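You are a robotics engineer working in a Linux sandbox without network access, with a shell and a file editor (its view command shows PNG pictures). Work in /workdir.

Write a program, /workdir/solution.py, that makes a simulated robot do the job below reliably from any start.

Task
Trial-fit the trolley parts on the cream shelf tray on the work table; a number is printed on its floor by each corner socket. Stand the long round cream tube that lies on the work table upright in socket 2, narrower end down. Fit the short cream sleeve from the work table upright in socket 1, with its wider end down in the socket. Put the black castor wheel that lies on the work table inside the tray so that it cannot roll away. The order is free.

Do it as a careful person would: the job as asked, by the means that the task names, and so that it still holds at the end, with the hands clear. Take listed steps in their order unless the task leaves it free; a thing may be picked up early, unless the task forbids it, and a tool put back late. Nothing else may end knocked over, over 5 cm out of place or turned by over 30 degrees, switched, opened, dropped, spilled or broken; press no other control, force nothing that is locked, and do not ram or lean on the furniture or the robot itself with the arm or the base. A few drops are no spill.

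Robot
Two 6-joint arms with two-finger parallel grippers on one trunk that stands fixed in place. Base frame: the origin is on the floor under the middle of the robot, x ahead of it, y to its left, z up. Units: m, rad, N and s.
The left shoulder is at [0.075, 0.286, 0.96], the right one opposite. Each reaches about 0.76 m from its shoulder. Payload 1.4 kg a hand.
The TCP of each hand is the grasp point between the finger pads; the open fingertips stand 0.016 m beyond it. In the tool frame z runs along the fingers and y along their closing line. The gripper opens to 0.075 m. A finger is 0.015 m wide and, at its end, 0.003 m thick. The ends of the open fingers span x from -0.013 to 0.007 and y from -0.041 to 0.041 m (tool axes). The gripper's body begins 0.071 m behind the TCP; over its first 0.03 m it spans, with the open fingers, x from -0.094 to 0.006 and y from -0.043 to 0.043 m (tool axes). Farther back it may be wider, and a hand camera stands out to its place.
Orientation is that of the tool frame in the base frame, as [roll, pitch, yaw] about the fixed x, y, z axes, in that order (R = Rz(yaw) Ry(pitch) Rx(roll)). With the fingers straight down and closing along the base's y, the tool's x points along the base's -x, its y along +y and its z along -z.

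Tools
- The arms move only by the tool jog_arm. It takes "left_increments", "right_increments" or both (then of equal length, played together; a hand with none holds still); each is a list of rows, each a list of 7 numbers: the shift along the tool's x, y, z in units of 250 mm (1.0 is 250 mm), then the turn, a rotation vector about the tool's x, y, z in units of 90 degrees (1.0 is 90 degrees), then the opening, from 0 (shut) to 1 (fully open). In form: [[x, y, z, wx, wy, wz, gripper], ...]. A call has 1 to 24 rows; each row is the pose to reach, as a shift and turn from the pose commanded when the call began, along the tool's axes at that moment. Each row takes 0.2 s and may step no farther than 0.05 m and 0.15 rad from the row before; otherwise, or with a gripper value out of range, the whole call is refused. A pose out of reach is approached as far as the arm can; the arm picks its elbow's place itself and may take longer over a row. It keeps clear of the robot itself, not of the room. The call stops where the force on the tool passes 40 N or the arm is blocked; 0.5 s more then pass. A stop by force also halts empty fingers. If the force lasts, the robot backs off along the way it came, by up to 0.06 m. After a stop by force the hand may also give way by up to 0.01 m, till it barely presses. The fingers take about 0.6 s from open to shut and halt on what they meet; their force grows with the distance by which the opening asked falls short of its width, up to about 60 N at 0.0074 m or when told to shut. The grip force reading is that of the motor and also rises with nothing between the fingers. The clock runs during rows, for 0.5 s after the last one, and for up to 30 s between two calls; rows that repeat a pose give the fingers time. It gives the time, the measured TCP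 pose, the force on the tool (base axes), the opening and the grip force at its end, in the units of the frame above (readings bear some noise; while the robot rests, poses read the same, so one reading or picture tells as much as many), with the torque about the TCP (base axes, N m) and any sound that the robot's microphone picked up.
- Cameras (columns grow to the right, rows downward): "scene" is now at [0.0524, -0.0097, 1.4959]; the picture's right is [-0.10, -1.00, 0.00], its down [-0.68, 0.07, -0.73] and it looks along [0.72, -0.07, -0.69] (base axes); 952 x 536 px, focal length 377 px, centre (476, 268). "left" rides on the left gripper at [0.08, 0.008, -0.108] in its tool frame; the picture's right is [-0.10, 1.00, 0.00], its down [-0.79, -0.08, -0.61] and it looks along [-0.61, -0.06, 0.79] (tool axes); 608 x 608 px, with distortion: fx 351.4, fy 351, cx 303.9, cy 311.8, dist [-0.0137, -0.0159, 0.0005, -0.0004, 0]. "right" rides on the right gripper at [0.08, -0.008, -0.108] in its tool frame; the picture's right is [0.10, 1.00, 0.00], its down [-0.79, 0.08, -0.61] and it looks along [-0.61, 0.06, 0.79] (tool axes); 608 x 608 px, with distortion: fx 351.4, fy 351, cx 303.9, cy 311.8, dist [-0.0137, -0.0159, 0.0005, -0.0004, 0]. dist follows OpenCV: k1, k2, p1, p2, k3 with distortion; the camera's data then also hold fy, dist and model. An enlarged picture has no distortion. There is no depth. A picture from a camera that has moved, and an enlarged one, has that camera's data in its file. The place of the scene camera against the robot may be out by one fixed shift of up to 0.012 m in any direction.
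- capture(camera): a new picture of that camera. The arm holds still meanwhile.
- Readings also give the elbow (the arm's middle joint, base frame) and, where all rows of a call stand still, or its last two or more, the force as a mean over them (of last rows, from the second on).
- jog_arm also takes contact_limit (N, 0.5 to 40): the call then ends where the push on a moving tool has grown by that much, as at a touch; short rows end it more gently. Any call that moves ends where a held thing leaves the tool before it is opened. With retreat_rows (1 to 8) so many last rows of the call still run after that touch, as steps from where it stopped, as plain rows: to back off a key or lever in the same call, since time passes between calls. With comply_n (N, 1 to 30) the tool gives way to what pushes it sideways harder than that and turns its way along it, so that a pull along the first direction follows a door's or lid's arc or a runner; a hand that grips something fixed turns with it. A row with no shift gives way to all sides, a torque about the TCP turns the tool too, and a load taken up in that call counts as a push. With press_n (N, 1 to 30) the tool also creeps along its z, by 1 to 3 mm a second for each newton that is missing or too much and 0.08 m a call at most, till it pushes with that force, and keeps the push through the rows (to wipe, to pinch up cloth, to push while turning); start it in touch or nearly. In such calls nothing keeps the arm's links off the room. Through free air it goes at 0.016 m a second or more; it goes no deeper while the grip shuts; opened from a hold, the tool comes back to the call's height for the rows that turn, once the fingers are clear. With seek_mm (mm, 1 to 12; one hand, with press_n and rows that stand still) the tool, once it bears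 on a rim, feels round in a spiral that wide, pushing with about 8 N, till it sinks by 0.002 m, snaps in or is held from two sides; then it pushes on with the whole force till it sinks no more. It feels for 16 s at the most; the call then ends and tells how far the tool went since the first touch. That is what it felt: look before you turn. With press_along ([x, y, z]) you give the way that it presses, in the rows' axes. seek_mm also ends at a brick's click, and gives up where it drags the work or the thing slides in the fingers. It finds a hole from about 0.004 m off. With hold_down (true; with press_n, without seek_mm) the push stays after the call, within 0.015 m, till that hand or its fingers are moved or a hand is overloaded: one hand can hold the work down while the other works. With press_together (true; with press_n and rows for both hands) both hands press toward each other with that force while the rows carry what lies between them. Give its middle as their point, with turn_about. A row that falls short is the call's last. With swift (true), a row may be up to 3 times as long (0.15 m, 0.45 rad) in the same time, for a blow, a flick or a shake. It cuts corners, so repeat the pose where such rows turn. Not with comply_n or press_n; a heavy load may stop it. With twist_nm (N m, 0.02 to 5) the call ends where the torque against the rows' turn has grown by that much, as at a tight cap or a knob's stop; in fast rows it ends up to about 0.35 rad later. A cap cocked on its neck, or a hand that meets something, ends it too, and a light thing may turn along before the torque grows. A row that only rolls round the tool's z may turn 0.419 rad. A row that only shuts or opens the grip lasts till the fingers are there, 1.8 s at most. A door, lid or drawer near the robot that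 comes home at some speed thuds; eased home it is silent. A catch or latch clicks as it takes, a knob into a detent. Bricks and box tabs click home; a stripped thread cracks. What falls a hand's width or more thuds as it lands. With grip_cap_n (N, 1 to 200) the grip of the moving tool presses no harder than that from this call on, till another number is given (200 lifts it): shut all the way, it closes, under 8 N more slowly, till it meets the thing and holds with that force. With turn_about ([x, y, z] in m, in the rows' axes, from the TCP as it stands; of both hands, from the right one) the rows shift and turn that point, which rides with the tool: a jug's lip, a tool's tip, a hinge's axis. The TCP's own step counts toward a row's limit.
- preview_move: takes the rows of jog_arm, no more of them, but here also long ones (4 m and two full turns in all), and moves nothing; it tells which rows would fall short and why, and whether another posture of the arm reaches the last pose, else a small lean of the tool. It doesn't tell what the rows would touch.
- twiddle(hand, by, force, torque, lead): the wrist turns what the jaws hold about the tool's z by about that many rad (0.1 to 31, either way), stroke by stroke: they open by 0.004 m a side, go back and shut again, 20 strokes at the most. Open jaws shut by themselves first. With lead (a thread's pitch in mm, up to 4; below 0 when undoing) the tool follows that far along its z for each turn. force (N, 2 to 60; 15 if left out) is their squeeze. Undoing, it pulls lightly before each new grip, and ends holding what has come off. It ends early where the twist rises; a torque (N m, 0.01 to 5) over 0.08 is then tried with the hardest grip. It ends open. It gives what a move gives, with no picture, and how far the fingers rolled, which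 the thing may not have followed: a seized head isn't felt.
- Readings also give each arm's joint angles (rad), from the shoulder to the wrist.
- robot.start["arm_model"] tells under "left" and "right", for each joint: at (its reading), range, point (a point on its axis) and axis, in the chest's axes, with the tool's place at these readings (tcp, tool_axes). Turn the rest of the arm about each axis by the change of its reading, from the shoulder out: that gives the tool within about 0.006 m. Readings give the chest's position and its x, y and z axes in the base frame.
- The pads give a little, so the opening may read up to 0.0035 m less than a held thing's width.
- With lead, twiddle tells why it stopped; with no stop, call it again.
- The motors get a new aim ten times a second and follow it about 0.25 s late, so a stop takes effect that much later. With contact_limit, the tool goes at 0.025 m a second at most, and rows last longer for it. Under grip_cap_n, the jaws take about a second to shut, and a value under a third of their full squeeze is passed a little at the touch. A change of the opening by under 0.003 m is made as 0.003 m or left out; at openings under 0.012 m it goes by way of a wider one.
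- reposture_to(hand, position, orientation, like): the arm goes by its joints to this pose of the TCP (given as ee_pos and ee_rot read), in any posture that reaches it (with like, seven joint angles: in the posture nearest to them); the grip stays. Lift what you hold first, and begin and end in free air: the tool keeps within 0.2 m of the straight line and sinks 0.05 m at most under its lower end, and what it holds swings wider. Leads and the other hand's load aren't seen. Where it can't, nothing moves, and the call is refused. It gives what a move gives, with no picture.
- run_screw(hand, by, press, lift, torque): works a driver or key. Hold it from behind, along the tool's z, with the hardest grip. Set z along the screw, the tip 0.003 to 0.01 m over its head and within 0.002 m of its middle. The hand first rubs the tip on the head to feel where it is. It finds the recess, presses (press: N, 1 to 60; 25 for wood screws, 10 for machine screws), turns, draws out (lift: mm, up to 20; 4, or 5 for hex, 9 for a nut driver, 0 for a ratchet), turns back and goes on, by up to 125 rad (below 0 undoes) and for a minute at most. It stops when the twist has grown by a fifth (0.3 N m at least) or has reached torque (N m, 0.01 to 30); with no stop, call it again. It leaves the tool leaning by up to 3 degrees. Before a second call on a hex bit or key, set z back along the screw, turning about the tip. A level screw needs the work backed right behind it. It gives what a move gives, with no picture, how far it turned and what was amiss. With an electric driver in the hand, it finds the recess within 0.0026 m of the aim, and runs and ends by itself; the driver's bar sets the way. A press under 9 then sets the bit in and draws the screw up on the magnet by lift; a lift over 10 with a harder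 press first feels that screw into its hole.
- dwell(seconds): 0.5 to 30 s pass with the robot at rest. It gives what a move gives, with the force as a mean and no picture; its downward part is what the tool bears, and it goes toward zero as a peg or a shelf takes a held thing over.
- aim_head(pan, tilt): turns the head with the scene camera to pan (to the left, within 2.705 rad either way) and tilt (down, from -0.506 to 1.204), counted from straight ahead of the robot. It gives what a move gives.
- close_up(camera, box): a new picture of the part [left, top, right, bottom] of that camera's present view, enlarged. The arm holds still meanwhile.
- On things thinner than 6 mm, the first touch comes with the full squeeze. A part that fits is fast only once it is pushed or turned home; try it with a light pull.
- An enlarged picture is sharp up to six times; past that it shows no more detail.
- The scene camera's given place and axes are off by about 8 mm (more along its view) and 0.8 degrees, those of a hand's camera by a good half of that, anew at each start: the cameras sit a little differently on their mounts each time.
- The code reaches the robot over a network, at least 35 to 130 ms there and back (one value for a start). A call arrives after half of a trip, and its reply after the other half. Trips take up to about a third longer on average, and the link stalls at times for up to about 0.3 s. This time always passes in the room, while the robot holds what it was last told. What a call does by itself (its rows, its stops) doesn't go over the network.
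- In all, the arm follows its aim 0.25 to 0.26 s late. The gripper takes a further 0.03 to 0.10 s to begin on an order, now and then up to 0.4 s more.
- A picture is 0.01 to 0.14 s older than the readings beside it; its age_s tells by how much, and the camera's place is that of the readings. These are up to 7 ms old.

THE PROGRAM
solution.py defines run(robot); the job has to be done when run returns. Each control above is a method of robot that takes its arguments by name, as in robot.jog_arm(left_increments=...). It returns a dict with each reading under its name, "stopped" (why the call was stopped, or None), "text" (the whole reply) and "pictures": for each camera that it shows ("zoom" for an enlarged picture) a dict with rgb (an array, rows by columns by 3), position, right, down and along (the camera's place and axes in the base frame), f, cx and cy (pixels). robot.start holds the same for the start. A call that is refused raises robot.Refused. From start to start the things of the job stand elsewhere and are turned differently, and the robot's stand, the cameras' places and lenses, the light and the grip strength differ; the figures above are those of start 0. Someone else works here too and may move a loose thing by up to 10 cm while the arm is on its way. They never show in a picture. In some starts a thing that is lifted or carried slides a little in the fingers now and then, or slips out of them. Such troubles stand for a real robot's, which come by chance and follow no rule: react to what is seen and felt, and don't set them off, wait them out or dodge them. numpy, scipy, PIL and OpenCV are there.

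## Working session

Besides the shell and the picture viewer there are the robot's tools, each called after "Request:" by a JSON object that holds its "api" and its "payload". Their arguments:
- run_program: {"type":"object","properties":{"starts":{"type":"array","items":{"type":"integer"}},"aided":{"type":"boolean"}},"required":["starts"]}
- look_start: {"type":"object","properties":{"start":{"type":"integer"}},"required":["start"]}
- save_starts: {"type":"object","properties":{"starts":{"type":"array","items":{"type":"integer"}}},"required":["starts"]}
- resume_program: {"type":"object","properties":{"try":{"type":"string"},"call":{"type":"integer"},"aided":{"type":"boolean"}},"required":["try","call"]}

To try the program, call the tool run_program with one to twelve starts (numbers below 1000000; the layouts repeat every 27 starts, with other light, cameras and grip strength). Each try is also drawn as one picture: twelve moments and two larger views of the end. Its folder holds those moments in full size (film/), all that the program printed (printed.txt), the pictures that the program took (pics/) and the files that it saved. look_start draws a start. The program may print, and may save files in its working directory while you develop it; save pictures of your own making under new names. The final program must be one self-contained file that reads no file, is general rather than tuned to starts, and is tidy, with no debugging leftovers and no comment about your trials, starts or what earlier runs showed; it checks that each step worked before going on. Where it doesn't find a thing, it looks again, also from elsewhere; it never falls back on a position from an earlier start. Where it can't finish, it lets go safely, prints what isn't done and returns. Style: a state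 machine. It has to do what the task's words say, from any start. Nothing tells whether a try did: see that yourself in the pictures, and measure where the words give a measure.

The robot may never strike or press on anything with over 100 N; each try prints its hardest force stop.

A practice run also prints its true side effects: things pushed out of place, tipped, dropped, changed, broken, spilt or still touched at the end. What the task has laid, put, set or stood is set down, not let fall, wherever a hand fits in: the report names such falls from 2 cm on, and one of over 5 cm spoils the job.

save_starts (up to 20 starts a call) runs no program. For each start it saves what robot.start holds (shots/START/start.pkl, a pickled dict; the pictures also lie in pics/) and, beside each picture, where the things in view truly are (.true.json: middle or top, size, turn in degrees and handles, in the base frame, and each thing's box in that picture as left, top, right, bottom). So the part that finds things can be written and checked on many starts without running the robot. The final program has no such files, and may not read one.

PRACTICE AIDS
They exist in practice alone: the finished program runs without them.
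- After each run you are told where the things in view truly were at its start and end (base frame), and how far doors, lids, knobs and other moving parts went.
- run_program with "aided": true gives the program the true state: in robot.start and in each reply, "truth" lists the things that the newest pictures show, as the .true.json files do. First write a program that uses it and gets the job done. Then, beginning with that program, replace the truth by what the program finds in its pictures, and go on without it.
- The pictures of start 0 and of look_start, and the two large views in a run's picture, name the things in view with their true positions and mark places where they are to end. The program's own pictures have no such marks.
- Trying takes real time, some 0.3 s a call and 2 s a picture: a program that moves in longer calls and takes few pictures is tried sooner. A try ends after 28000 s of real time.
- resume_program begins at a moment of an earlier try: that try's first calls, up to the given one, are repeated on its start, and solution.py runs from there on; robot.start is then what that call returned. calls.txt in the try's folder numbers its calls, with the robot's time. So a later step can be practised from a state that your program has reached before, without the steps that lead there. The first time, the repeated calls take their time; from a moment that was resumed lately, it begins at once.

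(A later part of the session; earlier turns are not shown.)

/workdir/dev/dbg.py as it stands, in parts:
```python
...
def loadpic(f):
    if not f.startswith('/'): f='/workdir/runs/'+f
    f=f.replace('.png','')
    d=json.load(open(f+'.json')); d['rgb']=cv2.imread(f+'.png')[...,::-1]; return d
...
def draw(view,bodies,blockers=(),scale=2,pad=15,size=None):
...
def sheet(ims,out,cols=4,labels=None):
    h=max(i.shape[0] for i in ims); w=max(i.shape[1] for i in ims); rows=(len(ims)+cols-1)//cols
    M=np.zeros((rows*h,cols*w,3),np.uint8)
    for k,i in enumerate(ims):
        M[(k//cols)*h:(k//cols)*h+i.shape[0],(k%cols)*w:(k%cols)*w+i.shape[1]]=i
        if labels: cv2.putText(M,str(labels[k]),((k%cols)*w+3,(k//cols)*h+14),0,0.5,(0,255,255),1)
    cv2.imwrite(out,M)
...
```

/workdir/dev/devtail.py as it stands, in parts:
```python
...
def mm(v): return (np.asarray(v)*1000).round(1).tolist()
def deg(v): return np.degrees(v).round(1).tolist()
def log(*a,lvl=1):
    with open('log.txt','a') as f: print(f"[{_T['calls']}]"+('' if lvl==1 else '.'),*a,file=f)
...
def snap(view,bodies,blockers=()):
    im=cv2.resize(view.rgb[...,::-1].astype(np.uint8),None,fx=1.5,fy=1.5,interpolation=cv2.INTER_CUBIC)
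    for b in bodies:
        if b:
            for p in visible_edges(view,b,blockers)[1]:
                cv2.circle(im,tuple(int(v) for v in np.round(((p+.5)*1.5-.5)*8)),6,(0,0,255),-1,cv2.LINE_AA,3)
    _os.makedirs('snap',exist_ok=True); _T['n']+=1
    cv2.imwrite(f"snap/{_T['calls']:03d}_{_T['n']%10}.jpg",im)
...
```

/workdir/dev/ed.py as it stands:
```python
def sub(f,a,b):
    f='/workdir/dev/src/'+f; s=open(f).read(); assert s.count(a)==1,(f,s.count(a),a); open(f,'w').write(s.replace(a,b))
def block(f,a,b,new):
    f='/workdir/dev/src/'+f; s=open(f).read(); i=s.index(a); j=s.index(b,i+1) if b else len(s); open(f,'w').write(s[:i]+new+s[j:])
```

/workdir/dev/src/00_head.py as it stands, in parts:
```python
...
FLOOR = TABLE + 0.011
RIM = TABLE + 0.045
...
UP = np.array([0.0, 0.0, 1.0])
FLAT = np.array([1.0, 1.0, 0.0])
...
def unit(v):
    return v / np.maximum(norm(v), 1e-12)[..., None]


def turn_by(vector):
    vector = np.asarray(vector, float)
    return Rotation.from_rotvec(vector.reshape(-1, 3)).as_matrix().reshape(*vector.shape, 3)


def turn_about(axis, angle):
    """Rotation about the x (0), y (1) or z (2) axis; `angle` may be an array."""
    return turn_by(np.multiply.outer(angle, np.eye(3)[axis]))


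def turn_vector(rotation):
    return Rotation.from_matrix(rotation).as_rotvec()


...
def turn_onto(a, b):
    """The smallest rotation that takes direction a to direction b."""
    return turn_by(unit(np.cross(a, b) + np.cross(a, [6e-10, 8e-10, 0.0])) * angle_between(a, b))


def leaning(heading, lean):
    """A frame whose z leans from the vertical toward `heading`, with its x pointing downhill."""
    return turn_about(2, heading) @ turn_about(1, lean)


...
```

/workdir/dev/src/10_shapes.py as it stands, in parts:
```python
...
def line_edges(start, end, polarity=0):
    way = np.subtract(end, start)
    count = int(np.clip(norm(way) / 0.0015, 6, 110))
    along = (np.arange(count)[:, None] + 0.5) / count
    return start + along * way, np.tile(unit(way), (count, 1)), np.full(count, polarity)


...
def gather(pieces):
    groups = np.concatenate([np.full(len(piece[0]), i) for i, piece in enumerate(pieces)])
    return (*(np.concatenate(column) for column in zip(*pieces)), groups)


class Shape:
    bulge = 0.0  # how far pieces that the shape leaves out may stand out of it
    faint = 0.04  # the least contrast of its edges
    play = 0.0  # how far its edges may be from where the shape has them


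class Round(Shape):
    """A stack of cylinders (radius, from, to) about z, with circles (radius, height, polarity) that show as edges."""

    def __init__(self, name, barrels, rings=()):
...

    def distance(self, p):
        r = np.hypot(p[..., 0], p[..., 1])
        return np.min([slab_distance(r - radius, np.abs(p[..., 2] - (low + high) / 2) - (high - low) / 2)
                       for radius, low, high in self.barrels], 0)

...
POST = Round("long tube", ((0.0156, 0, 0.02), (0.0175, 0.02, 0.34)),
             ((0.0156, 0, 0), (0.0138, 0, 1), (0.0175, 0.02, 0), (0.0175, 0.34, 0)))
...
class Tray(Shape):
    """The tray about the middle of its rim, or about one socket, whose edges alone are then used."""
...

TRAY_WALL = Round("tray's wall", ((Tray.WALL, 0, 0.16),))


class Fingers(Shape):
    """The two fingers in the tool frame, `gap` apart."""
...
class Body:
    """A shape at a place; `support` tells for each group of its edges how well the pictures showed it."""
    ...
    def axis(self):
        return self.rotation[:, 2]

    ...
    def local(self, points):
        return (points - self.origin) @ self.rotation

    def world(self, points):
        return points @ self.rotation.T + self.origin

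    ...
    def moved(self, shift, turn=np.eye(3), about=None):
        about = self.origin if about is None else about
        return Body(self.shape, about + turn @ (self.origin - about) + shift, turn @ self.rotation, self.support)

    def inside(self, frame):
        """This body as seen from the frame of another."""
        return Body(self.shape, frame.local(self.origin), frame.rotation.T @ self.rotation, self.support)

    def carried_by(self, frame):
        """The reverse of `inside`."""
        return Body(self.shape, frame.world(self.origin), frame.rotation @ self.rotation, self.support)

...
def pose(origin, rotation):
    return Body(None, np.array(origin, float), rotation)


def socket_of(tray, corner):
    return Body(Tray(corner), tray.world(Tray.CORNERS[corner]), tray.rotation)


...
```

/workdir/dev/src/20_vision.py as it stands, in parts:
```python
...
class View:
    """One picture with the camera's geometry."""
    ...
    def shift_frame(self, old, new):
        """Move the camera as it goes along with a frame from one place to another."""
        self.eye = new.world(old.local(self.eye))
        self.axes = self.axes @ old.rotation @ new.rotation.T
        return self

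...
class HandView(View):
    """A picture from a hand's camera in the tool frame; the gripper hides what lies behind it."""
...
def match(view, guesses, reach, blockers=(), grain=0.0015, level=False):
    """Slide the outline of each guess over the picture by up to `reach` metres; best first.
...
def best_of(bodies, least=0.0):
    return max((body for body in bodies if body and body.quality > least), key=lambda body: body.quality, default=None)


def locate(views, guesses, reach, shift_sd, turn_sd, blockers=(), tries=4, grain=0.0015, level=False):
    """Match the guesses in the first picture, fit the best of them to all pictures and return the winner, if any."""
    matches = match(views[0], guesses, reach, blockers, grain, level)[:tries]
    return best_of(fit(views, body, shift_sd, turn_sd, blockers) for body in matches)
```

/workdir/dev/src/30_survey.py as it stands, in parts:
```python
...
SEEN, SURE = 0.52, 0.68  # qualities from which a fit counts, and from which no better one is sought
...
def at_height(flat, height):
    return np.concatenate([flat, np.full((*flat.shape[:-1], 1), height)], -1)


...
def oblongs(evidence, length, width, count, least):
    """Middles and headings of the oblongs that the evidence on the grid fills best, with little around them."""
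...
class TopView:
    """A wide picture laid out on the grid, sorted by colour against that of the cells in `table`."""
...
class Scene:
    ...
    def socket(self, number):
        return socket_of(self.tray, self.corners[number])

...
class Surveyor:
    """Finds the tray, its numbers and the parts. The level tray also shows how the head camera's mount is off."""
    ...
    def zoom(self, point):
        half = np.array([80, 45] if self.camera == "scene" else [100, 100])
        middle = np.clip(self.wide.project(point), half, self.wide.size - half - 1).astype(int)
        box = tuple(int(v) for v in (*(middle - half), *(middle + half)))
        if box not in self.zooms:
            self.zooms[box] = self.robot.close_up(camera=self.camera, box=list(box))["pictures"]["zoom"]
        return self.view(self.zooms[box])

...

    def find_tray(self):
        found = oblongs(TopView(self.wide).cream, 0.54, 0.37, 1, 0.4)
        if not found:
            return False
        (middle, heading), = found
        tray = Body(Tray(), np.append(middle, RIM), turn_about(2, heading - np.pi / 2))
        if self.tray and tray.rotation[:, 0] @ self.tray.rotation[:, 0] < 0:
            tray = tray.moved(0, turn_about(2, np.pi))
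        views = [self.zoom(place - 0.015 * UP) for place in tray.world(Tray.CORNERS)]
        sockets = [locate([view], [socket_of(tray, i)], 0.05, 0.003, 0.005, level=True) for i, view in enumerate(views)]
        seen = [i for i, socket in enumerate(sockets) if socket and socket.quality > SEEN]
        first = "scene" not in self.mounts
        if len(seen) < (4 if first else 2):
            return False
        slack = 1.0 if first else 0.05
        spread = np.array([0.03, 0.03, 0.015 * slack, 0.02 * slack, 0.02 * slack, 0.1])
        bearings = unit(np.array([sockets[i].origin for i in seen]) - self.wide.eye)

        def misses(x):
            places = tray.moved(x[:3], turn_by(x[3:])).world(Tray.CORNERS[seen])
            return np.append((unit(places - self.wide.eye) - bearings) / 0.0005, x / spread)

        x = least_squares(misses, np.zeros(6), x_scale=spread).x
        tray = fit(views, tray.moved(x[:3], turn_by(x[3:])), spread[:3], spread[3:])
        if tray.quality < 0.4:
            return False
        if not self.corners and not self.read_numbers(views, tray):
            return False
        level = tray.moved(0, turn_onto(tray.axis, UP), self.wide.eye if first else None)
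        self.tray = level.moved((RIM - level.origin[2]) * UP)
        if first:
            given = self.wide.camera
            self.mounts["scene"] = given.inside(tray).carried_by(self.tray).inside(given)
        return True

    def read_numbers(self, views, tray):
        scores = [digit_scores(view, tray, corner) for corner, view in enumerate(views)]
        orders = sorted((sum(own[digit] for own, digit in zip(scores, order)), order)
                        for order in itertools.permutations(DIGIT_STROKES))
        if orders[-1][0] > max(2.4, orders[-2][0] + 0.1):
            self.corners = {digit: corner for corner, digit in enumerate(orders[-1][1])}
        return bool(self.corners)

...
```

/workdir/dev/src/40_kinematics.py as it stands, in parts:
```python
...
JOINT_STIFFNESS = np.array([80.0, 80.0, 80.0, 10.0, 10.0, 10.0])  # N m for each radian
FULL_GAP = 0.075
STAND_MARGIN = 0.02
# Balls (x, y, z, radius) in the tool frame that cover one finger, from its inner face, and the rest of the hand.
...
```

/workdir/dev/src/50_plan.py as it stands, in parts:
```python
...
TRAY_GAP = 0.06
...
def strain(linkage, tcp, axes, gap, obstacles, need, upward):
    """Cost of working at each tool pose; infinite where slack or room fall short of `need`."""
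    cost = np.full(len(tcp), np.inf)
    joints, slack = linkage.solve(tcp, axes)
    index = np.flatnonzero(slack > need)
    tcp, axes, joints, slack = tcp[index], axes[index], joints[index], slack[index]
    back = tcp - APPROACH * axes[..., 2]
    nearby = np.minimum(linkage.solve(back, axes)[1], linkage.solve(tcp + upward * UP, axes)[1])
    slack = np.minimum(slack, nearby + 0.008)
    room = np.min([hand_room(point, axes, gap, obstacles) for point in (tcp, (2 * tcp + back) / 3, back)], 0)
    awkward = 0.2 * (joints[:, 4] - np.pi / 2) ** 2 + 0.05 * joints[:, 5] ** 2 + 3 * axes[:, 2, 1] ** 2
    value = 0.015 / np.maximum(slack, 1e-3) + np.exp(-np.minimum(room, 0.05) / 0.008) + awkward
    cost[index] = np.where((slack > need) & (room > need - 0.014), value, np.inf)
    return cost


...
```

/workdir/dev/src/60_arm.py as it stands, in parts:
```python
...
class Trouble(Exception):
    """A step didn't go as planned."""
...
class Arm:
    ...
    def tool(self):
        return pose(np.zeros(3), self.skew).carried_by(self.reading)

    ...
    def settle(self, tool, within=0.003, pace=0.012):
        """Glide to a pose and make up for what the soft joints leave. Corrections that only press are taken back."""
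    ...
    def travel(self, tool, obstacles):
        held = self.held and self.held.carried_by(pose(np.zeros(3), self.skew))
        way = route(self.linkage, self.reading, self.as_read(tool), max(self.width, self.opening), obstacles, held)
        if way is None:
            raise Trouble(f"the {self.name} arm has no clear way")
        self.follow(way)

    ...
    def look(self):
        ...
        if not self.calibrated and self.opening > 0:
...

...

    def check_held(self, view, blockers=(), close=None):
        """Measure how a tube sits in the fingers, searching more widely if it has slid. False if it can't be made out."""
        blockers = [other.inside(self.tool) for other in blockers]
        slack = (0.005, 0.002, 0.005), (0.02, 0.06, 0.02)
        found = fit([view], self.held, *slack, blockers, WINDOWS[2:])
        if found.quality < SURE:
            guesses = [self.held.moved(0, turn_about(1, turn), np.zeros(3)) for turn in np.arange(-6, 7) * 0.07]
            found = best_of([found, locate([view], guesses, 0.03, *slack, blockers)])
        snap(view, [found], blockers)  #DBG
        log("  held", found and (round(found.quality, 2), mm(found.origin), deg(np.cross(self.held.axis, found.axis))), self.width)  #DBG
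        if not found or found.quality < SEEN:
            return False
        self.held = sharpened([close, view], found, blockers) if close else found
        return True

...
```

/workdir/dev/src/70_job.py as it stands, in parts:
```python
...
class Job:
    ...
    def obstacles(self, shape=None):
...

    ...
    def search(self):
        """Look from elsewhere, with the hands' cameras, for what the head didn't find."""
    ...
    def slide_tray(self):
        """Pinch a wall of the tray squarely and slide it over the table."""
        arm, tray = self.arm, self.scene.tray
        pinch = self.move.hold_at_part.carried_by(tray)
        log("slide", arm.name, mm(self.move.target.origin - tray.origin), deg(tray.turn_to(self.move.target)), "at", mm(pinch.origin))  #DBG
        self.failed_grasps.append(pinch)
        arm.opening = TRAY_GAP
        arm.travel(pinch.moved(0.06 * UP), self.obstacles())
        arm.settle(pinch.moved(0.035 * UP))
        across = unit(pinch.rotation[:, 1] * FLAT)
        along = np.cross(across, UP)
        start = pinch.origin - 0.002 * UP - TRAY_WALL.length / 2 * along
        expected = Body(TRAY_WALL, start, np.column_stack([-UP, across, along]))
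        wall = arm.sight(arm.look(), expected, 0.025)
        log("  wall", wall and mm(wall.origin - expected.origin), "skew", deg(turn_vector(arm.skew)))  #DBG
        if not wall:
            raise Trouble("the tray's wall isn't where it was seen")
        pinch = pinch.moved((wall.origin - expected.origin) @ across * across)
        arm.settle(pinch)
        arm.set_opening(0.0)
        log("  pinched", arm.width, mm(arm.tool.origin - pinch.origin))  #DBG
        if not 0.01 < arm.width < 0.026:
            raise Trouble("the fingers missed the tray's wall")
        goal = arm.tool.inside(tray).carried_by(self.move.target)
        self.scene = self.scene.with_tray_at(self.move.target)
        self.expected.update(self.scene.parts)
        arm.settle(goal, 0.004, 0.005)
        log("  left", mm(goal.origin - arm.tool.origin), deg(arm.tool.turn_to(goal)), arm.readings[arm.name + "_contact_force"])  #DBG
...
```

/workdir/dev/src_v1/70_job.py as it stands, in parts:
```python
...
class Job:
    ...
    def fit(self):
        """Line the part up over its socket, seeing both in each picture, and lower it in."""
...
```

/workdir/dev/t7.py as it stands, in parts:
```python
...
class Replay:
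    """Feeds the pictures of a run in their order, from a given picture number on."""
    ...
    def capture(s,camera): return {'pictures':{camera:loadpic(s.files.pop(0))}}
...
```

View /tmp/m.png

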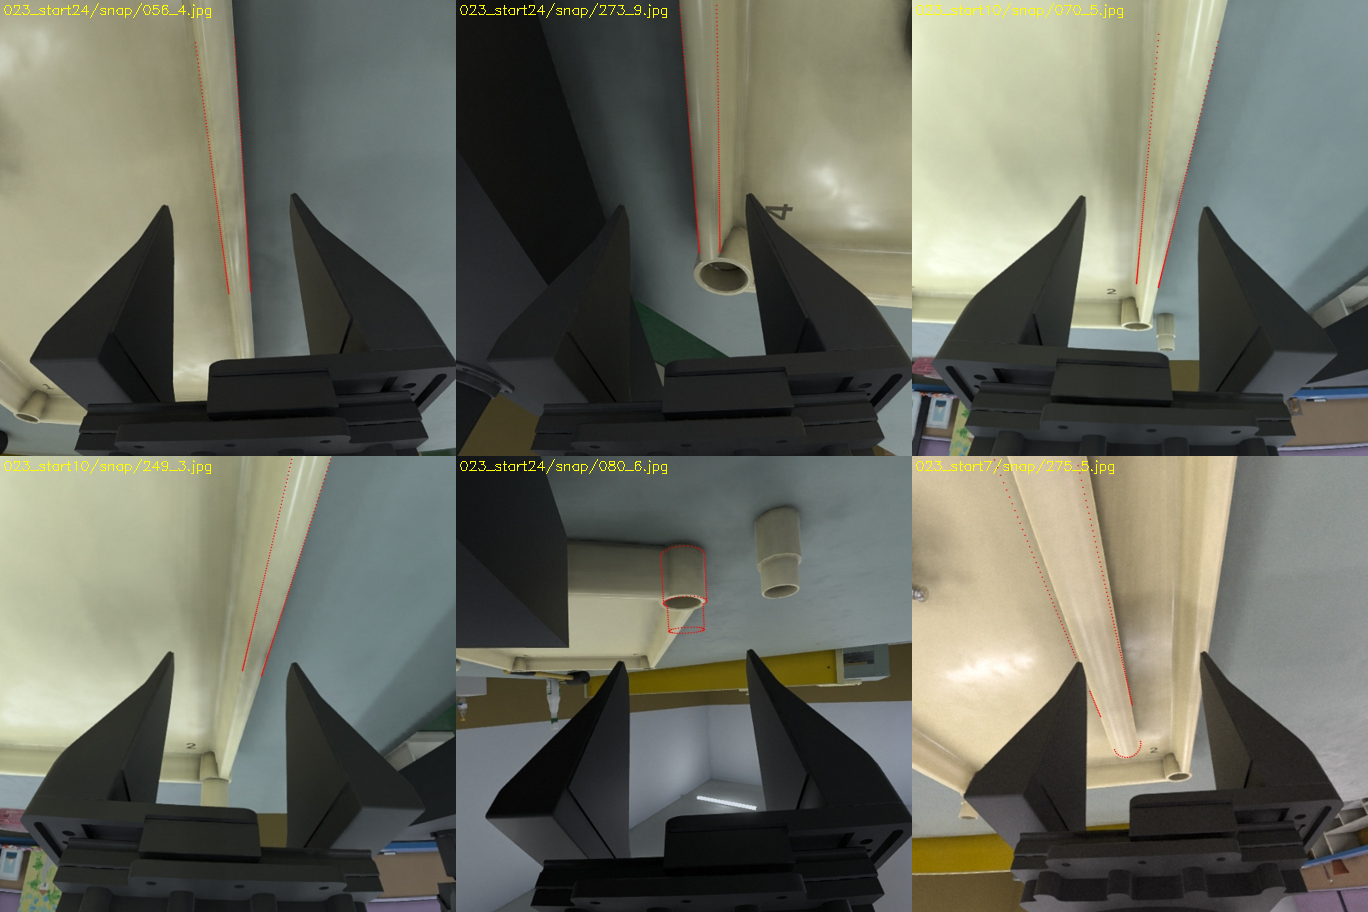

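```bash
cd /workdir/runs/023_start7/snap; python - <<'EOF'
import cv2,glob,numpy as np
ims=[]
for n in (132,134,137,140,142,146,149,171):
    f=sorted(glob.glob(f'{n}_*.jpg'))
    if not f: continue
    im=cv2.imread(f[0]); red=(im[...,2]>200)&(im[...,1]<70)
    ys,xs=np.nonzero(red); cy,cx=int(np.median(ys)),int(np.median(xs)); h=150
    c=im[max(cy-h,0):max(cy-h,0)+2*h,max(cx-h,0):max(cx-h,0)+2*h]; c=cv2.resize(c,(380,380)); cv2.putText(c,str(n),(3,14),0,.5,(0,255,255)); ims.append(c)
while len(ims)%4: ims.append(ims[0]*0)
cv2.imwrite('/tmp/m.png',np.vstack([np.hstack(ims[i:i+4]) for i in range(0,len(ims),4)]))
EOF
sed -n '/^\[166\] == PICK/,/CARRY/p' ../log.txt | cut -c1-150
```

```text
[166] == PICK
[167].    jog 24 [321.4, 18.1, -3.0] miss [-5.2, 2.4, 3.0] [-3.0, 2.9, -3.2]
[168].    jog 24 [141.5, 395.0, 20.3] miss [-0.8, -1.4, 2.8] [0.2, -0.1, 1.2]
[169].    jog 24 [-90.3, 310.9, -133.3] miss [2.3, -1.2, 8.2] [-0.5, -2.8, 1.8]
[170].    jog 4 [6.3, 10.1, -47.0] miss [2.6, -1.4, 6.9] [-1.3, -3.0, 1.3]
[171]   sight Round (0.84, [-14.2, -17.0, -0.4], [1.9, 0.1, -2.7])
[171]   off 0.08 [-8.6, -8.4, 3.9] [-1.9, -3.1, 0.7]
[172].    jog 3 [11.5, 3.1, 4.1] miss [-0.2, 0.9, 1.1] [-6.1, -7.8, 1.1]
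[173]   sight Round (0.83, [0.9, -1.6, -1.3], [-0.2, 0.1, 0.3])
[173]   off 0.08 [2.1, -2.8, -1.2] [-0.7, 0.1, -0.1]
[174].    jog 5 [18.2, 29.1, -27.6] miss [2.4, 0.2, 1.8] [-3.3, -6.7, 0.4]
[175]   sight Round (0.78, [-0.3, 1.8, -0.6], [0.1, -1.1, -0.1])
[175]   off 0.035 [3.3, 4.1, -1.4] [0.8, -0.2, -0.0]
[176].    jog 4 [8.0, 24.2, -22.5] miss [-1.5, -1.7, -2.4] [-3.2, -5.4, 0.0]
[177].    jog 2 [1.5, 1.7, 2.4] miss [0.7, 1.9, 0.7] [-4.3, -5.8, 0.7]
[178]   sight Round (0.73, [-2.4, -1.8, -9.2], [0.5, 1.5, -0.8])
[178]   off 0.0 [-1.6, -1.1, -9.4] [-1.8, 0.1, -0.2]
[179].    jog 2 [-2.0, -6.6, 6.6] miss [-0.4, -0.6, -12.7] [3.2, 4.1, -1.9]
[180].    jog 3 [0.4, 0.6, 12.7] miss [-1.4, -1.4, -4.6] [4.4, 6.1, -2.0]
[181].    jog 2 [1.4, 1.4, 4.6] miss [0.3, 0.1, 0.9] [3.4, 4.6, -0.9]
[182]   sight Round (0.62, [3.5, 0.4, 4.5], [-0.1, -0.2, 0.2])
[182]   off 0.0 [4.5, 0.5, 4.7] [0.2, 0.0, 0.2]
[183].    jog 2 [0.1, 1.2, -6.4] miss [1.1, 0.2, 7.4] [3.3, 4.7, -0.5]
[184].    jog 2 [-1.1, -0.2, -7.4] miss [0.2, -0.6, 4.2] [0.2, 0.3, -0.4]
[185].    jog 2 [-0.2, 0.6, -4.2] miss [0.6, -0.7, 4.0] [-3.7, -4.3, 0.7]
[186]   sight Round (0.74, [1.1, -0.8, 0.6], [0.1, 0.1, -0.1])
[186]   off 0.0 [4.1, 0.3, 3.3] [-0.5, 0.3, -0.2]
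[187].    jog 1 [0.0, 0.0, 0.0] miss [-0.5, 0.5, 0.1] [-2.4, -2.7, 2.1]
[188].    jog 8 [0.0, 0.0, 80.0] miss [0.6, -0.5, -20.7] [0.6, 1.1, -2.8]
[189]   held (0.75, [40.8, 0.7, 40.3], [-0.5, -2.0, 0.6]) 0.0256
[189] == CARRY_TO_SOCKET
```

View /tmp/m.png

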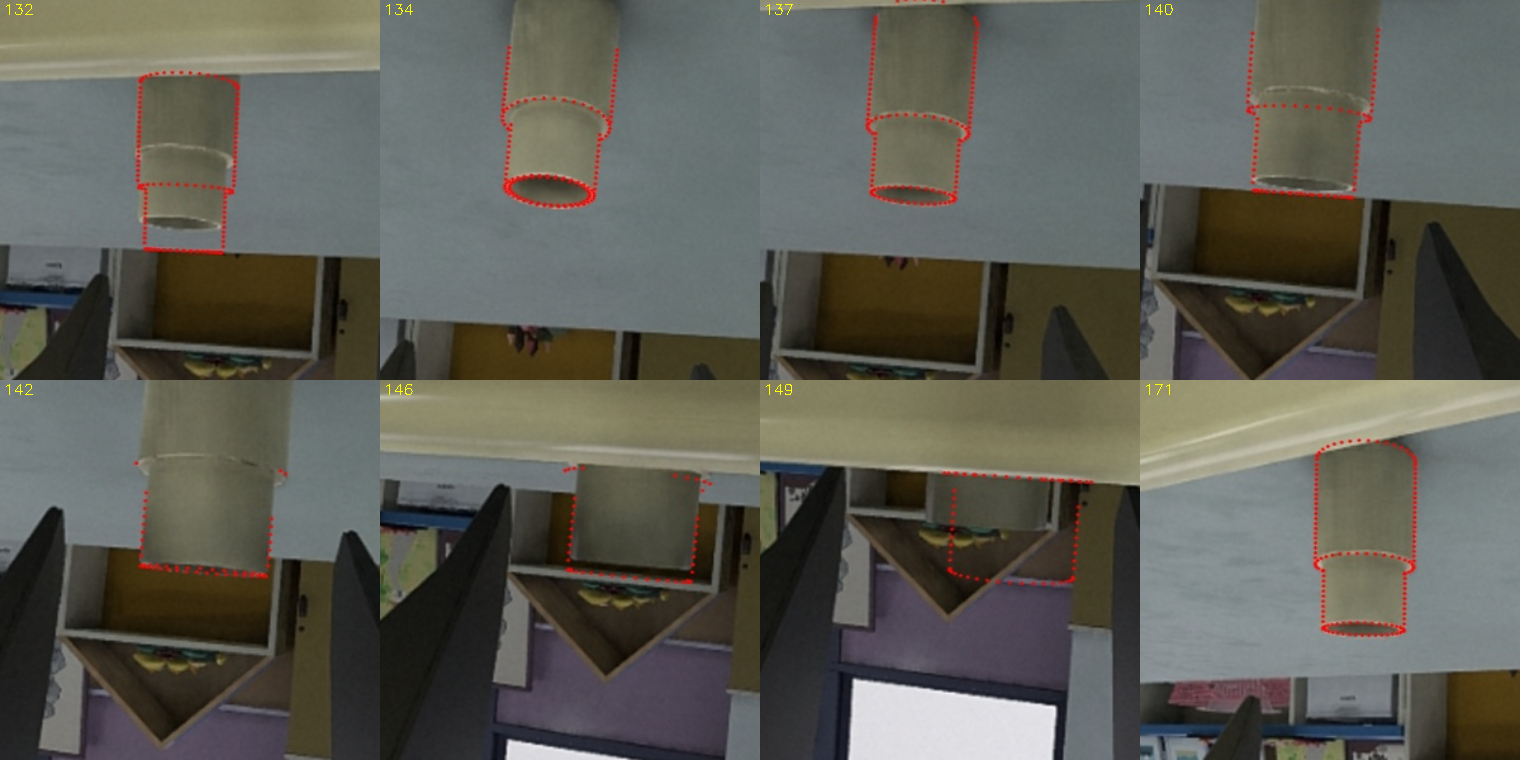

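```bash
cd /workdir/dev; cat > /tmp/e3.py <<'EOF'
import sys; sys.path.insert(0,'/workdir/dev')
from ed import sub, block
sub('10_shapes.py','''TRAY_WALL = Round("tray's wall", ((Tray.WALL, 0, 0.16),))


class Fingers(Shape):''','''class Wall(Shape):
    """A stretch of the tray's wall along x, by its outer edge, with the darker table on the side of y."""

    def edges(self, eye):
        return gather([line_edges((-0.07, Tray.WALL, 0), (0.07, Tray.WALL, 0), 1)])


class Fingers(Shape):''')
sub('10_shapes.py','''    play = 0.0  # how far its edges may be from where the shape has them
''','''    play = 0.0  # how far its edges may be from where the shape has them

    def distance(self, p):
        """Signed distance from its surface; a shape that is only an outline hides nothing."""
        return np.ones(p.shape[:-1])
''')
sub('10_shapes.py','''    def distance(self, p):
        return np.ones(p.shape[:-1])

''','')
sub('60_arm.py','''    def check_held(self''','''    def sight_wall(self, wall):
        """Find the tray's wall under the fingers, and learn from it how far the hand is turned about them."""
        view, expected = self.look(), wall.inside(self.tool)
        guesses = [expected.moved(0, turn_about(2, angle)) for angle in np.arange(-6, 7) * 0.025]
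        found = best_of([locate([view], guesses, 0.03, (0.003, 0.01, 0.003), (0.003, 0.003, 0.05))], SEEN)
        snap(view, [found])  #DBG
        if found:
            self.skew = self.skew @ turn_onto(found.axis, expected.axis)
        return found and found.carried_by(self.tool)

    def check_held(self''')
sub('10_shapes.py','''"""A stretch of the tray's wall along x, by its outer edge, with the darker table on the side of y."""''','''"""A stretch of the tray's wall along z, by its outer edge, with the darker table on the side of y."""''')
sub('10_shapes.py','''line_edges((-0.07, Tray.WALL, 0), (0.07, Tray.WALL, 0), 1)''','''line_edges((0, Tray.WALL, -0.07), (0, Tray.WALL, 0.07), 1)''')
block('70_job.py','''        across = unit(pinch.rotation[:, 1] * FLAT)''','''        arm.settle(pinch)
''','''        outward = unit(pinch.rotation[:, 1] * FLAT)
        outward *= np.sign(outward @ (pinch.origin - tray.origin))
        wall = arm.sight_wall(Body(Wall(), pinch.origin, np.column_stack([UP, outward, np.cross(UP, outward)])))
        log("  wall", wall and (round(wall.quality, 2), mm(wall.origin - pinch.origin)), "skew", deg(turn_vector(arm.skew)))  #DBG
        if not wall:
            raise Trouble("the tray's wall isn't where it was seen")
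        pinch = pinch.moved((wall.origin - pinch.origin) @ outward * outward)
''')
sub('70_job.py','''        arm.opening = TRAY_GAP
        arm.travel(pinch''','''        arm.opening, arm.skew = TRAY_GAP, np.eye(3)
        arm.travel(pinch''')
# line of sight
sub('50_plan.py','''    value = 0.015 / np.maximum(slack, 1e-3) + np.exp(-np.minimum(room, 0.05) / 0.008) + awkward
''','''    sight_line = np.linspace(at_height(tcp[:, :2], FLOOR + 0.005), tcp + axes @ HAND_CAMERA, 12)
    hidden = obstacles[0].distance(sight_line).min(0, initial=1) < 0
    value = 0.015 / np.maximum(slack, 1e-3) + np.exp(-np.minimum(room, 0.05) / 0.008) + awkward + hidden
''')
sub('40_kinematics.py','''FULL_GAP = 0.075
''','''HAND_CAMERA = np.array([0.08, 0.0, -0.108])
FULL_GAP = 0.075
''')
# tray search
block('30_survey.py','    def find_tray(self):','        if not self.corners and not','''    def find_tray(self):
        found = oblongs(TopView(self.wide).cream, 0.58, 0.4, 1, 0.4)
        if not found:
            return False
        (middle, heading), = found
        guess = Body(Tray(), np.append(middle, RIM), turn_about(2, heading - np.pi / 2))
        if self.tray and guess.rotation[:, 0] @ self.tray.rotation[:, 0] < 0:
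            guess = guess.moved(0, turn_about(2, np.pi))
        first = "scene" not in self.mounts
        slack = 1.0 if first else 0.05
        spread = np.array([0.03, 0.03, 0.015 * slack, 0.02 * slack, 0.02 * slack, 0.1])
        views = [self.zoom(place - 0.015 * UP) for place in guess.world(Tray.CORNERS)]
        sockets = [locate([view], [socket_of(guess, i)], 0.055, 0.003 + 0.007 * first, 0.005, level=True)
                   for i, view in enumerate(views)]
        log("   sockets", [s and round(s.quality, 2) for s in sockets], lvl=2)  #DBG
        seen = {i: socket for i, socket in enumerate(sockets) if socket and socket.quality > 0.3}
        tray = None
        for count in (4, 3) if first else (4, 3, 2):
            for corners in itertools.combinations(seen, count):
                if not tray or tray.quality < 0.6:
                    placed = self.tray_on(guess, {i: seen[i] for i in corners}, spread)
                    tray = best_of([tray, fit(views, placed, spread[:3], spread[3:])], 0.4)
        if not tray:
            return False
''')
sub('30_survey.py','''    def read_numbers(self''','''    def tray_on(self, guess, sockets, spread):
        """The tray moved so that its sockets lie in the directions in which they were seen."""
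        bearings = unit(np.array([socket.origin for socket in sockets.values()]) - self.wide.eye)

        def misses(x):
            places = guess.moved(x[:3], turn_by(x[3:])).world(Tray.CORNERS[list(sockets)])
            return np.append((unit(places - self.wide.eye) - bearings) / 0.0005, x / spread)

        x = least_squares(misses, np.zeros(6), x_scale=spread).x
        return guess.moved(x[:3], turn_by(x[3:]))

    def read_numbers(self''')
sub('30_survey.py','''                    placed = self.tray_on(guess, {i: seen[i] for i in corners}, spread)
                    tray = best_of([tray, fit(views, placed, spread[:3], spread[3:])], 0.4)''','''                    rough = self.tray_on(guess, {i: seen[i] for i in corners}, spread)
                    tray = best_of([tray, fit(views, rough, spread[:3], spread[3:])], 0.4)''')
EOF
python /tmp/e3.py; ./build.sh; cat > /tmp/t.py <<'EOF'
import sys; sys.path.insert(0,'/workdir/dev')
from t7 import *
import dbg
# tray search on the recorded pictures (zoom boxes as recorded)
for first in (9,15,21):
    S=Surveyor(Replay('023_start14',first)); S.capture('scene'); print(oblongs(TopView(S.wide).cream,.58,.4,1,.4), S.find_tray(), S.tray.origin, S.tray.quality,S.corners)
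# polarity of the wall's edge
def hand(run,num,side):
    f=glob.glob(f'/workdir/runs/{run}/pics/{num:03d}_{side}.png')[0]; p=loadpic(f); v=View(p)
    s=1 if side=='left' else -1
    R=np.array([[-.1*s,1,0],[-.79,-.08*s,-.61],[-.61,-.06*s,.79]]); u,_,vt=np.linalg.svd(R); R=u@vt
    cam=pose([.08,.008*s,-.108],R.T); toolR=v.axes.T@R; tool=pose(v.eye-toolR@cam.origin,toolR)
    return p,cam,tool
import os
print([os.path.basename(f) for f in sorted(glob.glob('/workdir/runs/023_start10/pics/*_right.png'))])
EOF
python /tmp/t.py
```

```text
1855 ../solution.py
[(array([0.824, 0.104]), np.float64(3.026304849788333))] True [0.7725 0.0941 0.805 ] 0.8690113145086459 {3: 0, 4: 1, 1: 2, 2: 3}
[(array([0.828, 0.104]), np.float64(3.026304849788333))] True [0.7763 0.0947 0.805 ] 0.8567300912376914 {3: 0, 4: 1, 1: 2, 2: 3}
[(array([0.82 , 0.096]), np.float64(3.026304849788333))] True [0.7714 0.0938 0.805 ] 0.8524139520963181 {3: 0, 4: 1, 1: 2, 2: 3}
['000_right.png', '029_right.png', '032_right.png', '034_right.png', '036_right.png', '054_right.png', '056_right.png', '087_right.png', '174_right.png', '176_right.png', '178_right.png', '180_right.png', '183_right.png', '186_right.png', '189_right.png', '197_right.png', '199_right.png', '217_right.png', '219_right.png', '223_right.png', '225_right.png', '228_right.png', '234_right.png', '236_right.png', '239_right.png', '243_right.png', '246_right.png', '249_right.png', '253_right.png', '257_right.png', '259_right.png', '261_right.png', '285_right.png']
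```

```bash
cd /workdir/dev; cat > hh.py <<'EOF'
from dbg import *
import os,re
def hand(run,num,side):
    """picture, calibrated camera in tool, tool as read"""
    p=loadpic(f'/workdir/runs/{run}/pics/{num:03d}_{side}.png'); v=View(p)
    s=1 if side=='left' else -1
    R=np.array([[-.1*s,1,0],[-.79,-.08*s,-.61],[-.61,-.06*s,.79]]); u,_,vt=np.linalg.svd(R); R=u@vt
    cam=pose([.08,.008*s,-.108],R.T); toolR=v.axes.T@R; tool=pose(v.eye-toolR@cam.origin,toolR)
    v0=View(loadpic(f'/workdir/runs/{run}/pics/000_{side}.png')); v0.shift_frame(v0.camera,cam)
    g=[Body(Fingers(.075), d * v0.axes[2], np.eye(3)) for d in (0, -0.007, 0.007, -0.014, 0.014)]
    f=locate([v0], g, 0.018, 0.006, 0.006, tries=3, grain=0.001)
    return p,cam.inside(f),tool
def picnum(run,call):
    """number of the picture taken by a call"""
    calls=[l.split() for l in open(f'/workdir/runs/{run}/calls.txt')]
    k=sum(1 for c in calls[:call] if c[3] in('capture','close_up'))
    fs=[f for f in sorted(glob.glob(f'/workdir/runs/{run}/pics/*.png')) if not os.path.basename(f).startswith('000')]
    b=os.path.basename(fs[k-1])[:-4].split('_'); return int(b[0]),b[1]
EOF
cat > /tmp/t.py <<'EOF'
import sys; sys.path.insert(0,'/workdir/dev')
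from hh import *
ims=[]
for run,call,pin,tr in (('023_start10',70,[.4226,-.0105,.798],[.595,-.026]),('023_start10',249,[.3832,-.0039,.798],[.555,-.022]),('023_start24',56,[.3173,.4518,.798],[.4987,.367]),('023_start24',273,[.2289,.2559,.798],[.4836,.365]),('023_start7',64,[.4471,-.1587,.798],[.542,.017]),('023_start7',400,[.383,-.1872,.798],[.4816,-.013])):
    n,side=picnum(run,call); p,cam,tool=hand(run,n,side); view=HandView(p,cam,.06); pin=np.array(pin)
    out=unit(tool.rotation[:,1]*FLAT); out*=np.sign(out[:2]@(pin[:2]-tr))
    wall=Body(Wall(),pin,np.column_stack([UP,out,np.cross(UP,out)])); expected=wall.inside(tool)
    guesses = [expected.moved(0, turn_about(2, angle)) for angle in np.arange(-6, 7) * 0.025]
    found = locate([view], guesses, 0.03, (0.003, 0.01, 0.003), (0.003, 0.003, 0.05))
    print(run,call,found.quality,(found.origin-expected.origin).round(4),np.degrees(np.cross(expected.axis,found.axis)))
    ims.append(draw(view,[found],pad=100,size=400))
sheet(ims,'/tmp/m.png',6)
EOF
python /tmp/t.py
```

```text
023_start10 70 0.731960393438488 [ 0.0146 -0.0108  0.0121] [-0.8194  0.0211 -2.6517]
023_start10 249 0.5659637441170308 [ 0.0201 -0.0108  0.0162] [-0.1926  0.0015 -0.6005]
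023_start24 56 0.9756162079700099 [ 0.0004 -0.0175 -0.0011] [ 0.0021 -0.0008  0.8252]
023_start24 273 0.32079853740647063 [-0.0046  0.0334 -0.001 ] [-0.199   0.0074 -4.2071]
023_start7 64 0.8960346857141259 [0.0029 0.0071 0.0017] [-0.0015 -0.     -3.3204]
023_start7 400 0.9293053470233746 [0.0096 0.009  0.0067] [-0.0095 -0.0004 -0.3759]
```

View /tmp/m.png

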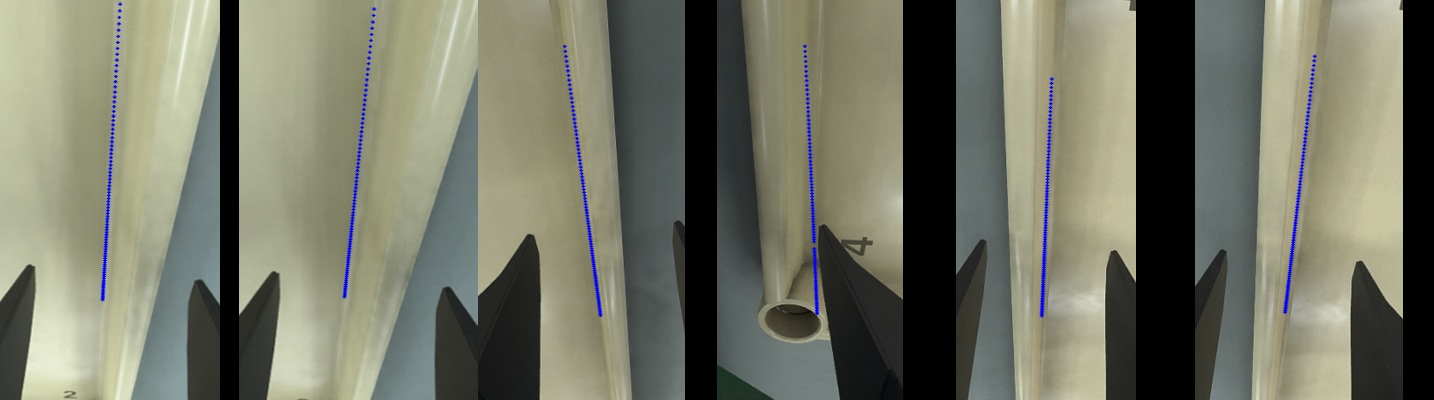

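```bash
cd /workdir/dev; sed -i 's/(0, Tray.WALL, 0.07), 1)/(0, Tray.WALL, 0.07), -1)/' src/10_shapes.py; python /tmp/t.py
cat > /tmp/t2.py <<'EOF'
import sys; sys.path.insert(0,'/workdir/dev')
from hh import *
run='023_start7'
n,side=picnum(run,275); p,cam,tool=hand(run,n,side); view=HandView(p,cam,.063)
body=Body(POST,np.array([.4676-.17,.0816,.7869]),leaning(0.002,np.pi/2)); tray=Body(Tray(),np.array([.4798,-.0131,RIM]),Rz(np.radians(-89.2)))
expected=body.inside(tool); blockers=[tray.inside(tool)]; reach=.04
across = np.linalg.svd(expected.axis[None])[2][1:]
turns = [turn_by(np.array(pair) @ across) for pair in itertools.product((0, -0.08, 0.08), repeat=2)]
about = expected.world(np.clip(expected.local(np.zeros(3))[2], 0, .34) * UP)
guesses = [expected.moved(depth * reach * unit(about - view.eye), turn, about) for turn in turns for depth in (0, -0.25, 0.25, -0.5, 0.5)]
t0=time.time(); M=match(view,guesses,reach,blockers); print(time.time()-t0)
F=[fit([view],b,.01,.06,blockers) for b in M]; print(time.time()-t0)
print([round(f.quality,2) for f in F])
b=best_of(F); print(b.origin-expected.origin,np.degrees(np.cross(expected.axis,b.axis)),rnd(b.support))
sheet([draw(view,[x],blockers,pad=60,size=500) for x in (expected,M[0],F[0],b)],'/tmp/m2.png',4)
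EOF
python /tmp/t2.py
```

```text
023_start10 70 0.9854849974648118 [-0.0039  0.014  -0.0041] [-0.932   0.0225 -3.0163]
023_start10 249 0.9926196130515074 [0.0235 0.0222 0.0163] [-0.1036 -0.0076 -0.3228]
023_start24 56 0.9614318831536699 [-0.0025 -0.0013 -0.0021] [0.0013 0.0002 0.508 ]
023_start24 273 0.9615064435262531 [0.0125 0.0074 0.0103] [0.0238 0.0001 0.5036]
023_start7 64 0.947673347403337 [ 0.002  -0.0127  0.0025] [-0.0014 -0.0012 -3.0479]
023_start7 400 0.942801577122024 [ 0.0034 -0.0105  0.0034] [-0.0062 -0.0007 -0.2459]
0.09761762619018555
0.8429663181304932
[0.19, 0.24, 0.13, 0.13, 0.17, 0.15, 0.21, 0.48, 0.64, 0.16, 0.51, 0.16, 0.07, 0.11, 0.15, 0.05, 0.16, 0.37, 0.65, 0.17, 0.31, 0.13, 0.27, 0.93, 0.2, 0.07, 0.21, 0.14, 0.48, 0.18, 0.9, 0.92, 0.2, 0.92, 0.06, 0.93, 0.39, 0.21, 0.23, 0.1, 0.05, 0.57, 0.19, 0.4, 0.42]
[-0.0102 -0.0227  0.0051] [ 0.3342 -4.9645  0.9526] {2: 0.82, 5: 0.98, 6: 0.99}
```

View /tmp/m2.png

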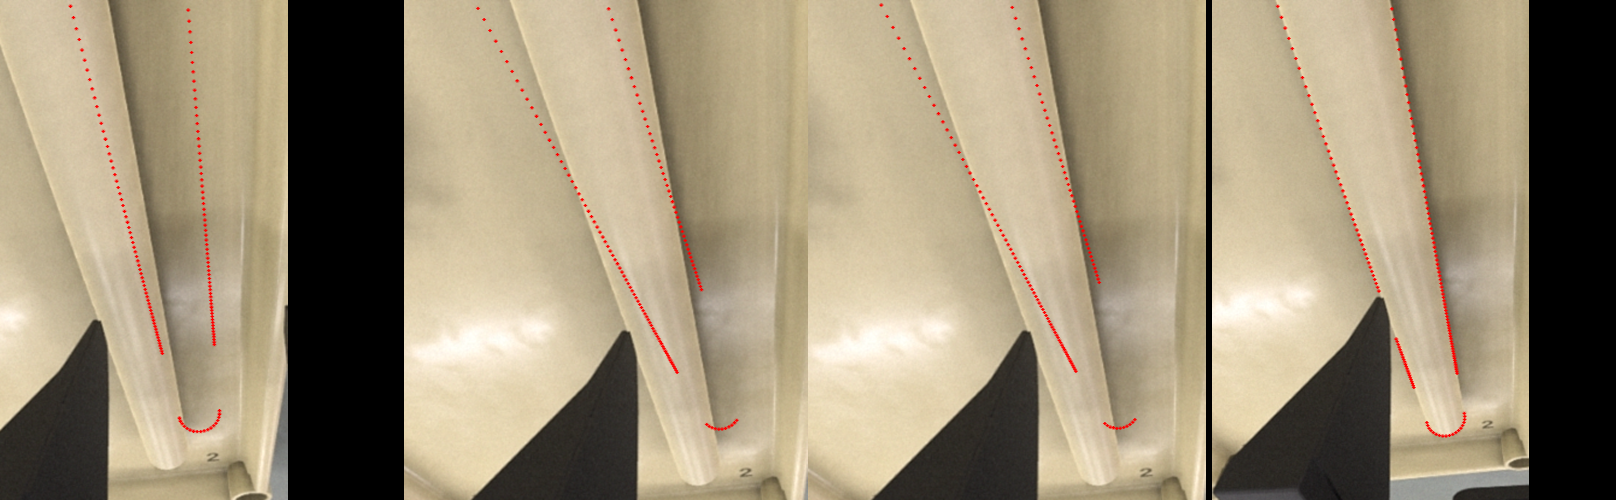

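```bash
cd /workdir; python - <<'EOF'
import glob,re,numpy as np,collections
Q=collections.defaultdict(list)
for f in sorted(glob.glob('runs/02[1-3]_*/log.txt')):
    if '022_start24' in f: continue
    L=[l for l in open(f) if '].' not in l]; sh=None; first=False
    for i,l in enumerate(L):
        m=re.search(r'move (\w+ \w+) (\w+)',l)
        if m: sh=m.group(1)+(' slide' if m.group(2)!='PICK' else '')
        if '== PICK' in l or '== CARRY' in l: first=True
        if '== SLIDE' in l: sh='slide'
        m=re.search(r'sight (\w+) \(([\d.]+)',l)
        if m and 'slide' not in sh:
            Q[(sh,m.group(1),'wide' if first else 'near')].append(float(m.group(2))); first=False
for k,v in sorted(Q.items()): print(k,len(v),sorted(v)[:9],np.median(v))
EOF
```

```text
('castor wheel', 'Wheel', 'near') 20 [0.72, 0.74, 0.74, 0.76, 0.76, 0.76, 0.77, 0.77, 0.77] 0.78
('castor wheel', 'Wheel', 'wide') 7 [0.75, 0.76, 0.77, 0.84, 0.84, 0.85, 0.89] 0.84
('long tube', 'Round', 'near') 61 [0.3, 0.57, 0.65, 0.69, 0.69, 0.73, 0.74, 0.75, 0.75] 0.9
('long tube', 'Round', 'wide') 19 [0.27, 0.51, 0.75, 0.81, 0.82, 0.88, 0.91, 0.91, 0.92] 0.92
('long tube', 'Tray', 'near') 29 [0.78, 0.79, 0.8, 0.81, 0.82, 0.82, 0.82, 0.82, 0.83] 0.84
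('long tube', 'Tray', 'wide') 7 [0.52, 0.6, 0.86, 0.87, 0.88, 0.89, 0.89] 0.87
('short sleeve', 'Round', 'near') 47 [0.4, 0.61, 0.62, 0.64, 0.64, 0.67, 0.67, 0.68, 0.69] 0.76
('short sleeve', 'Round', 'wide') 14 [0.34, 0.48, 0.55, 0.73, 0.76, 0.78, 0.78, 0.8, 0.8] 0.79
('short sleeve', 'Tray', 'near') 37 [0.54, 0.56, 0.66, 0.67, 0.67, 0.68, 0.69, 0.74, 0.78] 0.84
('short sleeve', 'Tray', 'wide') 7 [0.8, 0.86, 0.88, 0.89, 0.9, 0.91, 0.91] 0.89
```

```bash
cd /workdir; grep -n -A3 -E 'sight Tray \(0\.(5|60)|sight Round \(0\.(51|57|3,|34)' runs/02[1-3]_*/log.txt | grep -v -E '\]\. |022_start24' | cut -c6-170 | head -50
```

```text
022_start10/log.txt:447:[381]   sight Round (0.34, [-54.2, 32.2, -0.7], [0.8, 1.0, -1.1])
022_start10/log.txt-448-[381] TROUBLE the short sleeve isn't where it was seen
022_start10/log.txt-449-[381] == RECOVER

022_start18/log.txt:299:[228]   sight Round (0.3, [-41.6, 9.9, -15.9], [-1.4, 0.8, -2.5])
022_start18/log.txt-300-[228] TROUBLE the long tube isn't where it was seen
022_start18/log.txt-301-[228] == RECOVER


023_start24/log.txt:153:[119]   sight Tray (0.54, [-1.1, -1.5, -1.9], [0.0, 0.4, -0.1])
023_start24/log.txt-154-[119]   miss rtz [-4.4, 4.0, 0.3] [0.6, 1.8, -0.0] skew [0.9, 2.2, -1.1] [7.2, 0.0, -0.5]
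023_start24/log.txt-156-[122]   held (0.8, [35.9, 0.1, 33.8], [-0.1, -0.1, 0.1]) 0.0251

023_start24/log.txt:178:[134]   sight Tray (0.56, [-0.3, 0.7, 0.1], [0.1, 0.5, -0.1])
023_start24/log.txt-179-[134]   miss rtz [-4.8, -1.6, 0.1] [1.2, 0.1, -0.0] skew [-0.1, 1.2, 0.2] [10.5, -1.6, -0.5]
023_start24/log.txt-181-[137]   held (0.81, [35.7, 0.1, 34.0], [-0.1, -0.3, 0.1]) 0.0254

023_start24/log.txt:244:[185]   sight Round (0.57, [-0.4, 0.5, 3.6], [-0.0, -1.3, -0.0])
023_start24/log.txt-245-[185]   off 0.0 [0.2, 1.8, 1.5] [0.4, -0.8, 0.2]

023_start24/log.txt:309:[232]   sight Tray (0.52, [-13.8, -11.4, 4.0], [0.1, -0.4, -0.3])
023_start24/log.txt-310-[232]   miss rtz [-59.0, 0.8, 21.9] [0.2, 0.5, -0.0] skew [1.8, -0.5, 0.0] [-0.2, 0.8, 1.2]
023_start24/log.txt-311-[232] == LINE_UP

023_start7/log.txt:379:[295]   sight Round (0.51, [-12.6, -25.0, 1.4], [0.5, 3.3, 1.7])
023_start7/log.txt-380-[295]   off 0.08 [-13.3, -24.6, 11.4] [0.6, 3.6, -1.9]
023_start7/log.txt-382-[297]   sight Round (0.86, [1.3, -0.8, 3.2], [-0.0, -8.1, -0.3])
```

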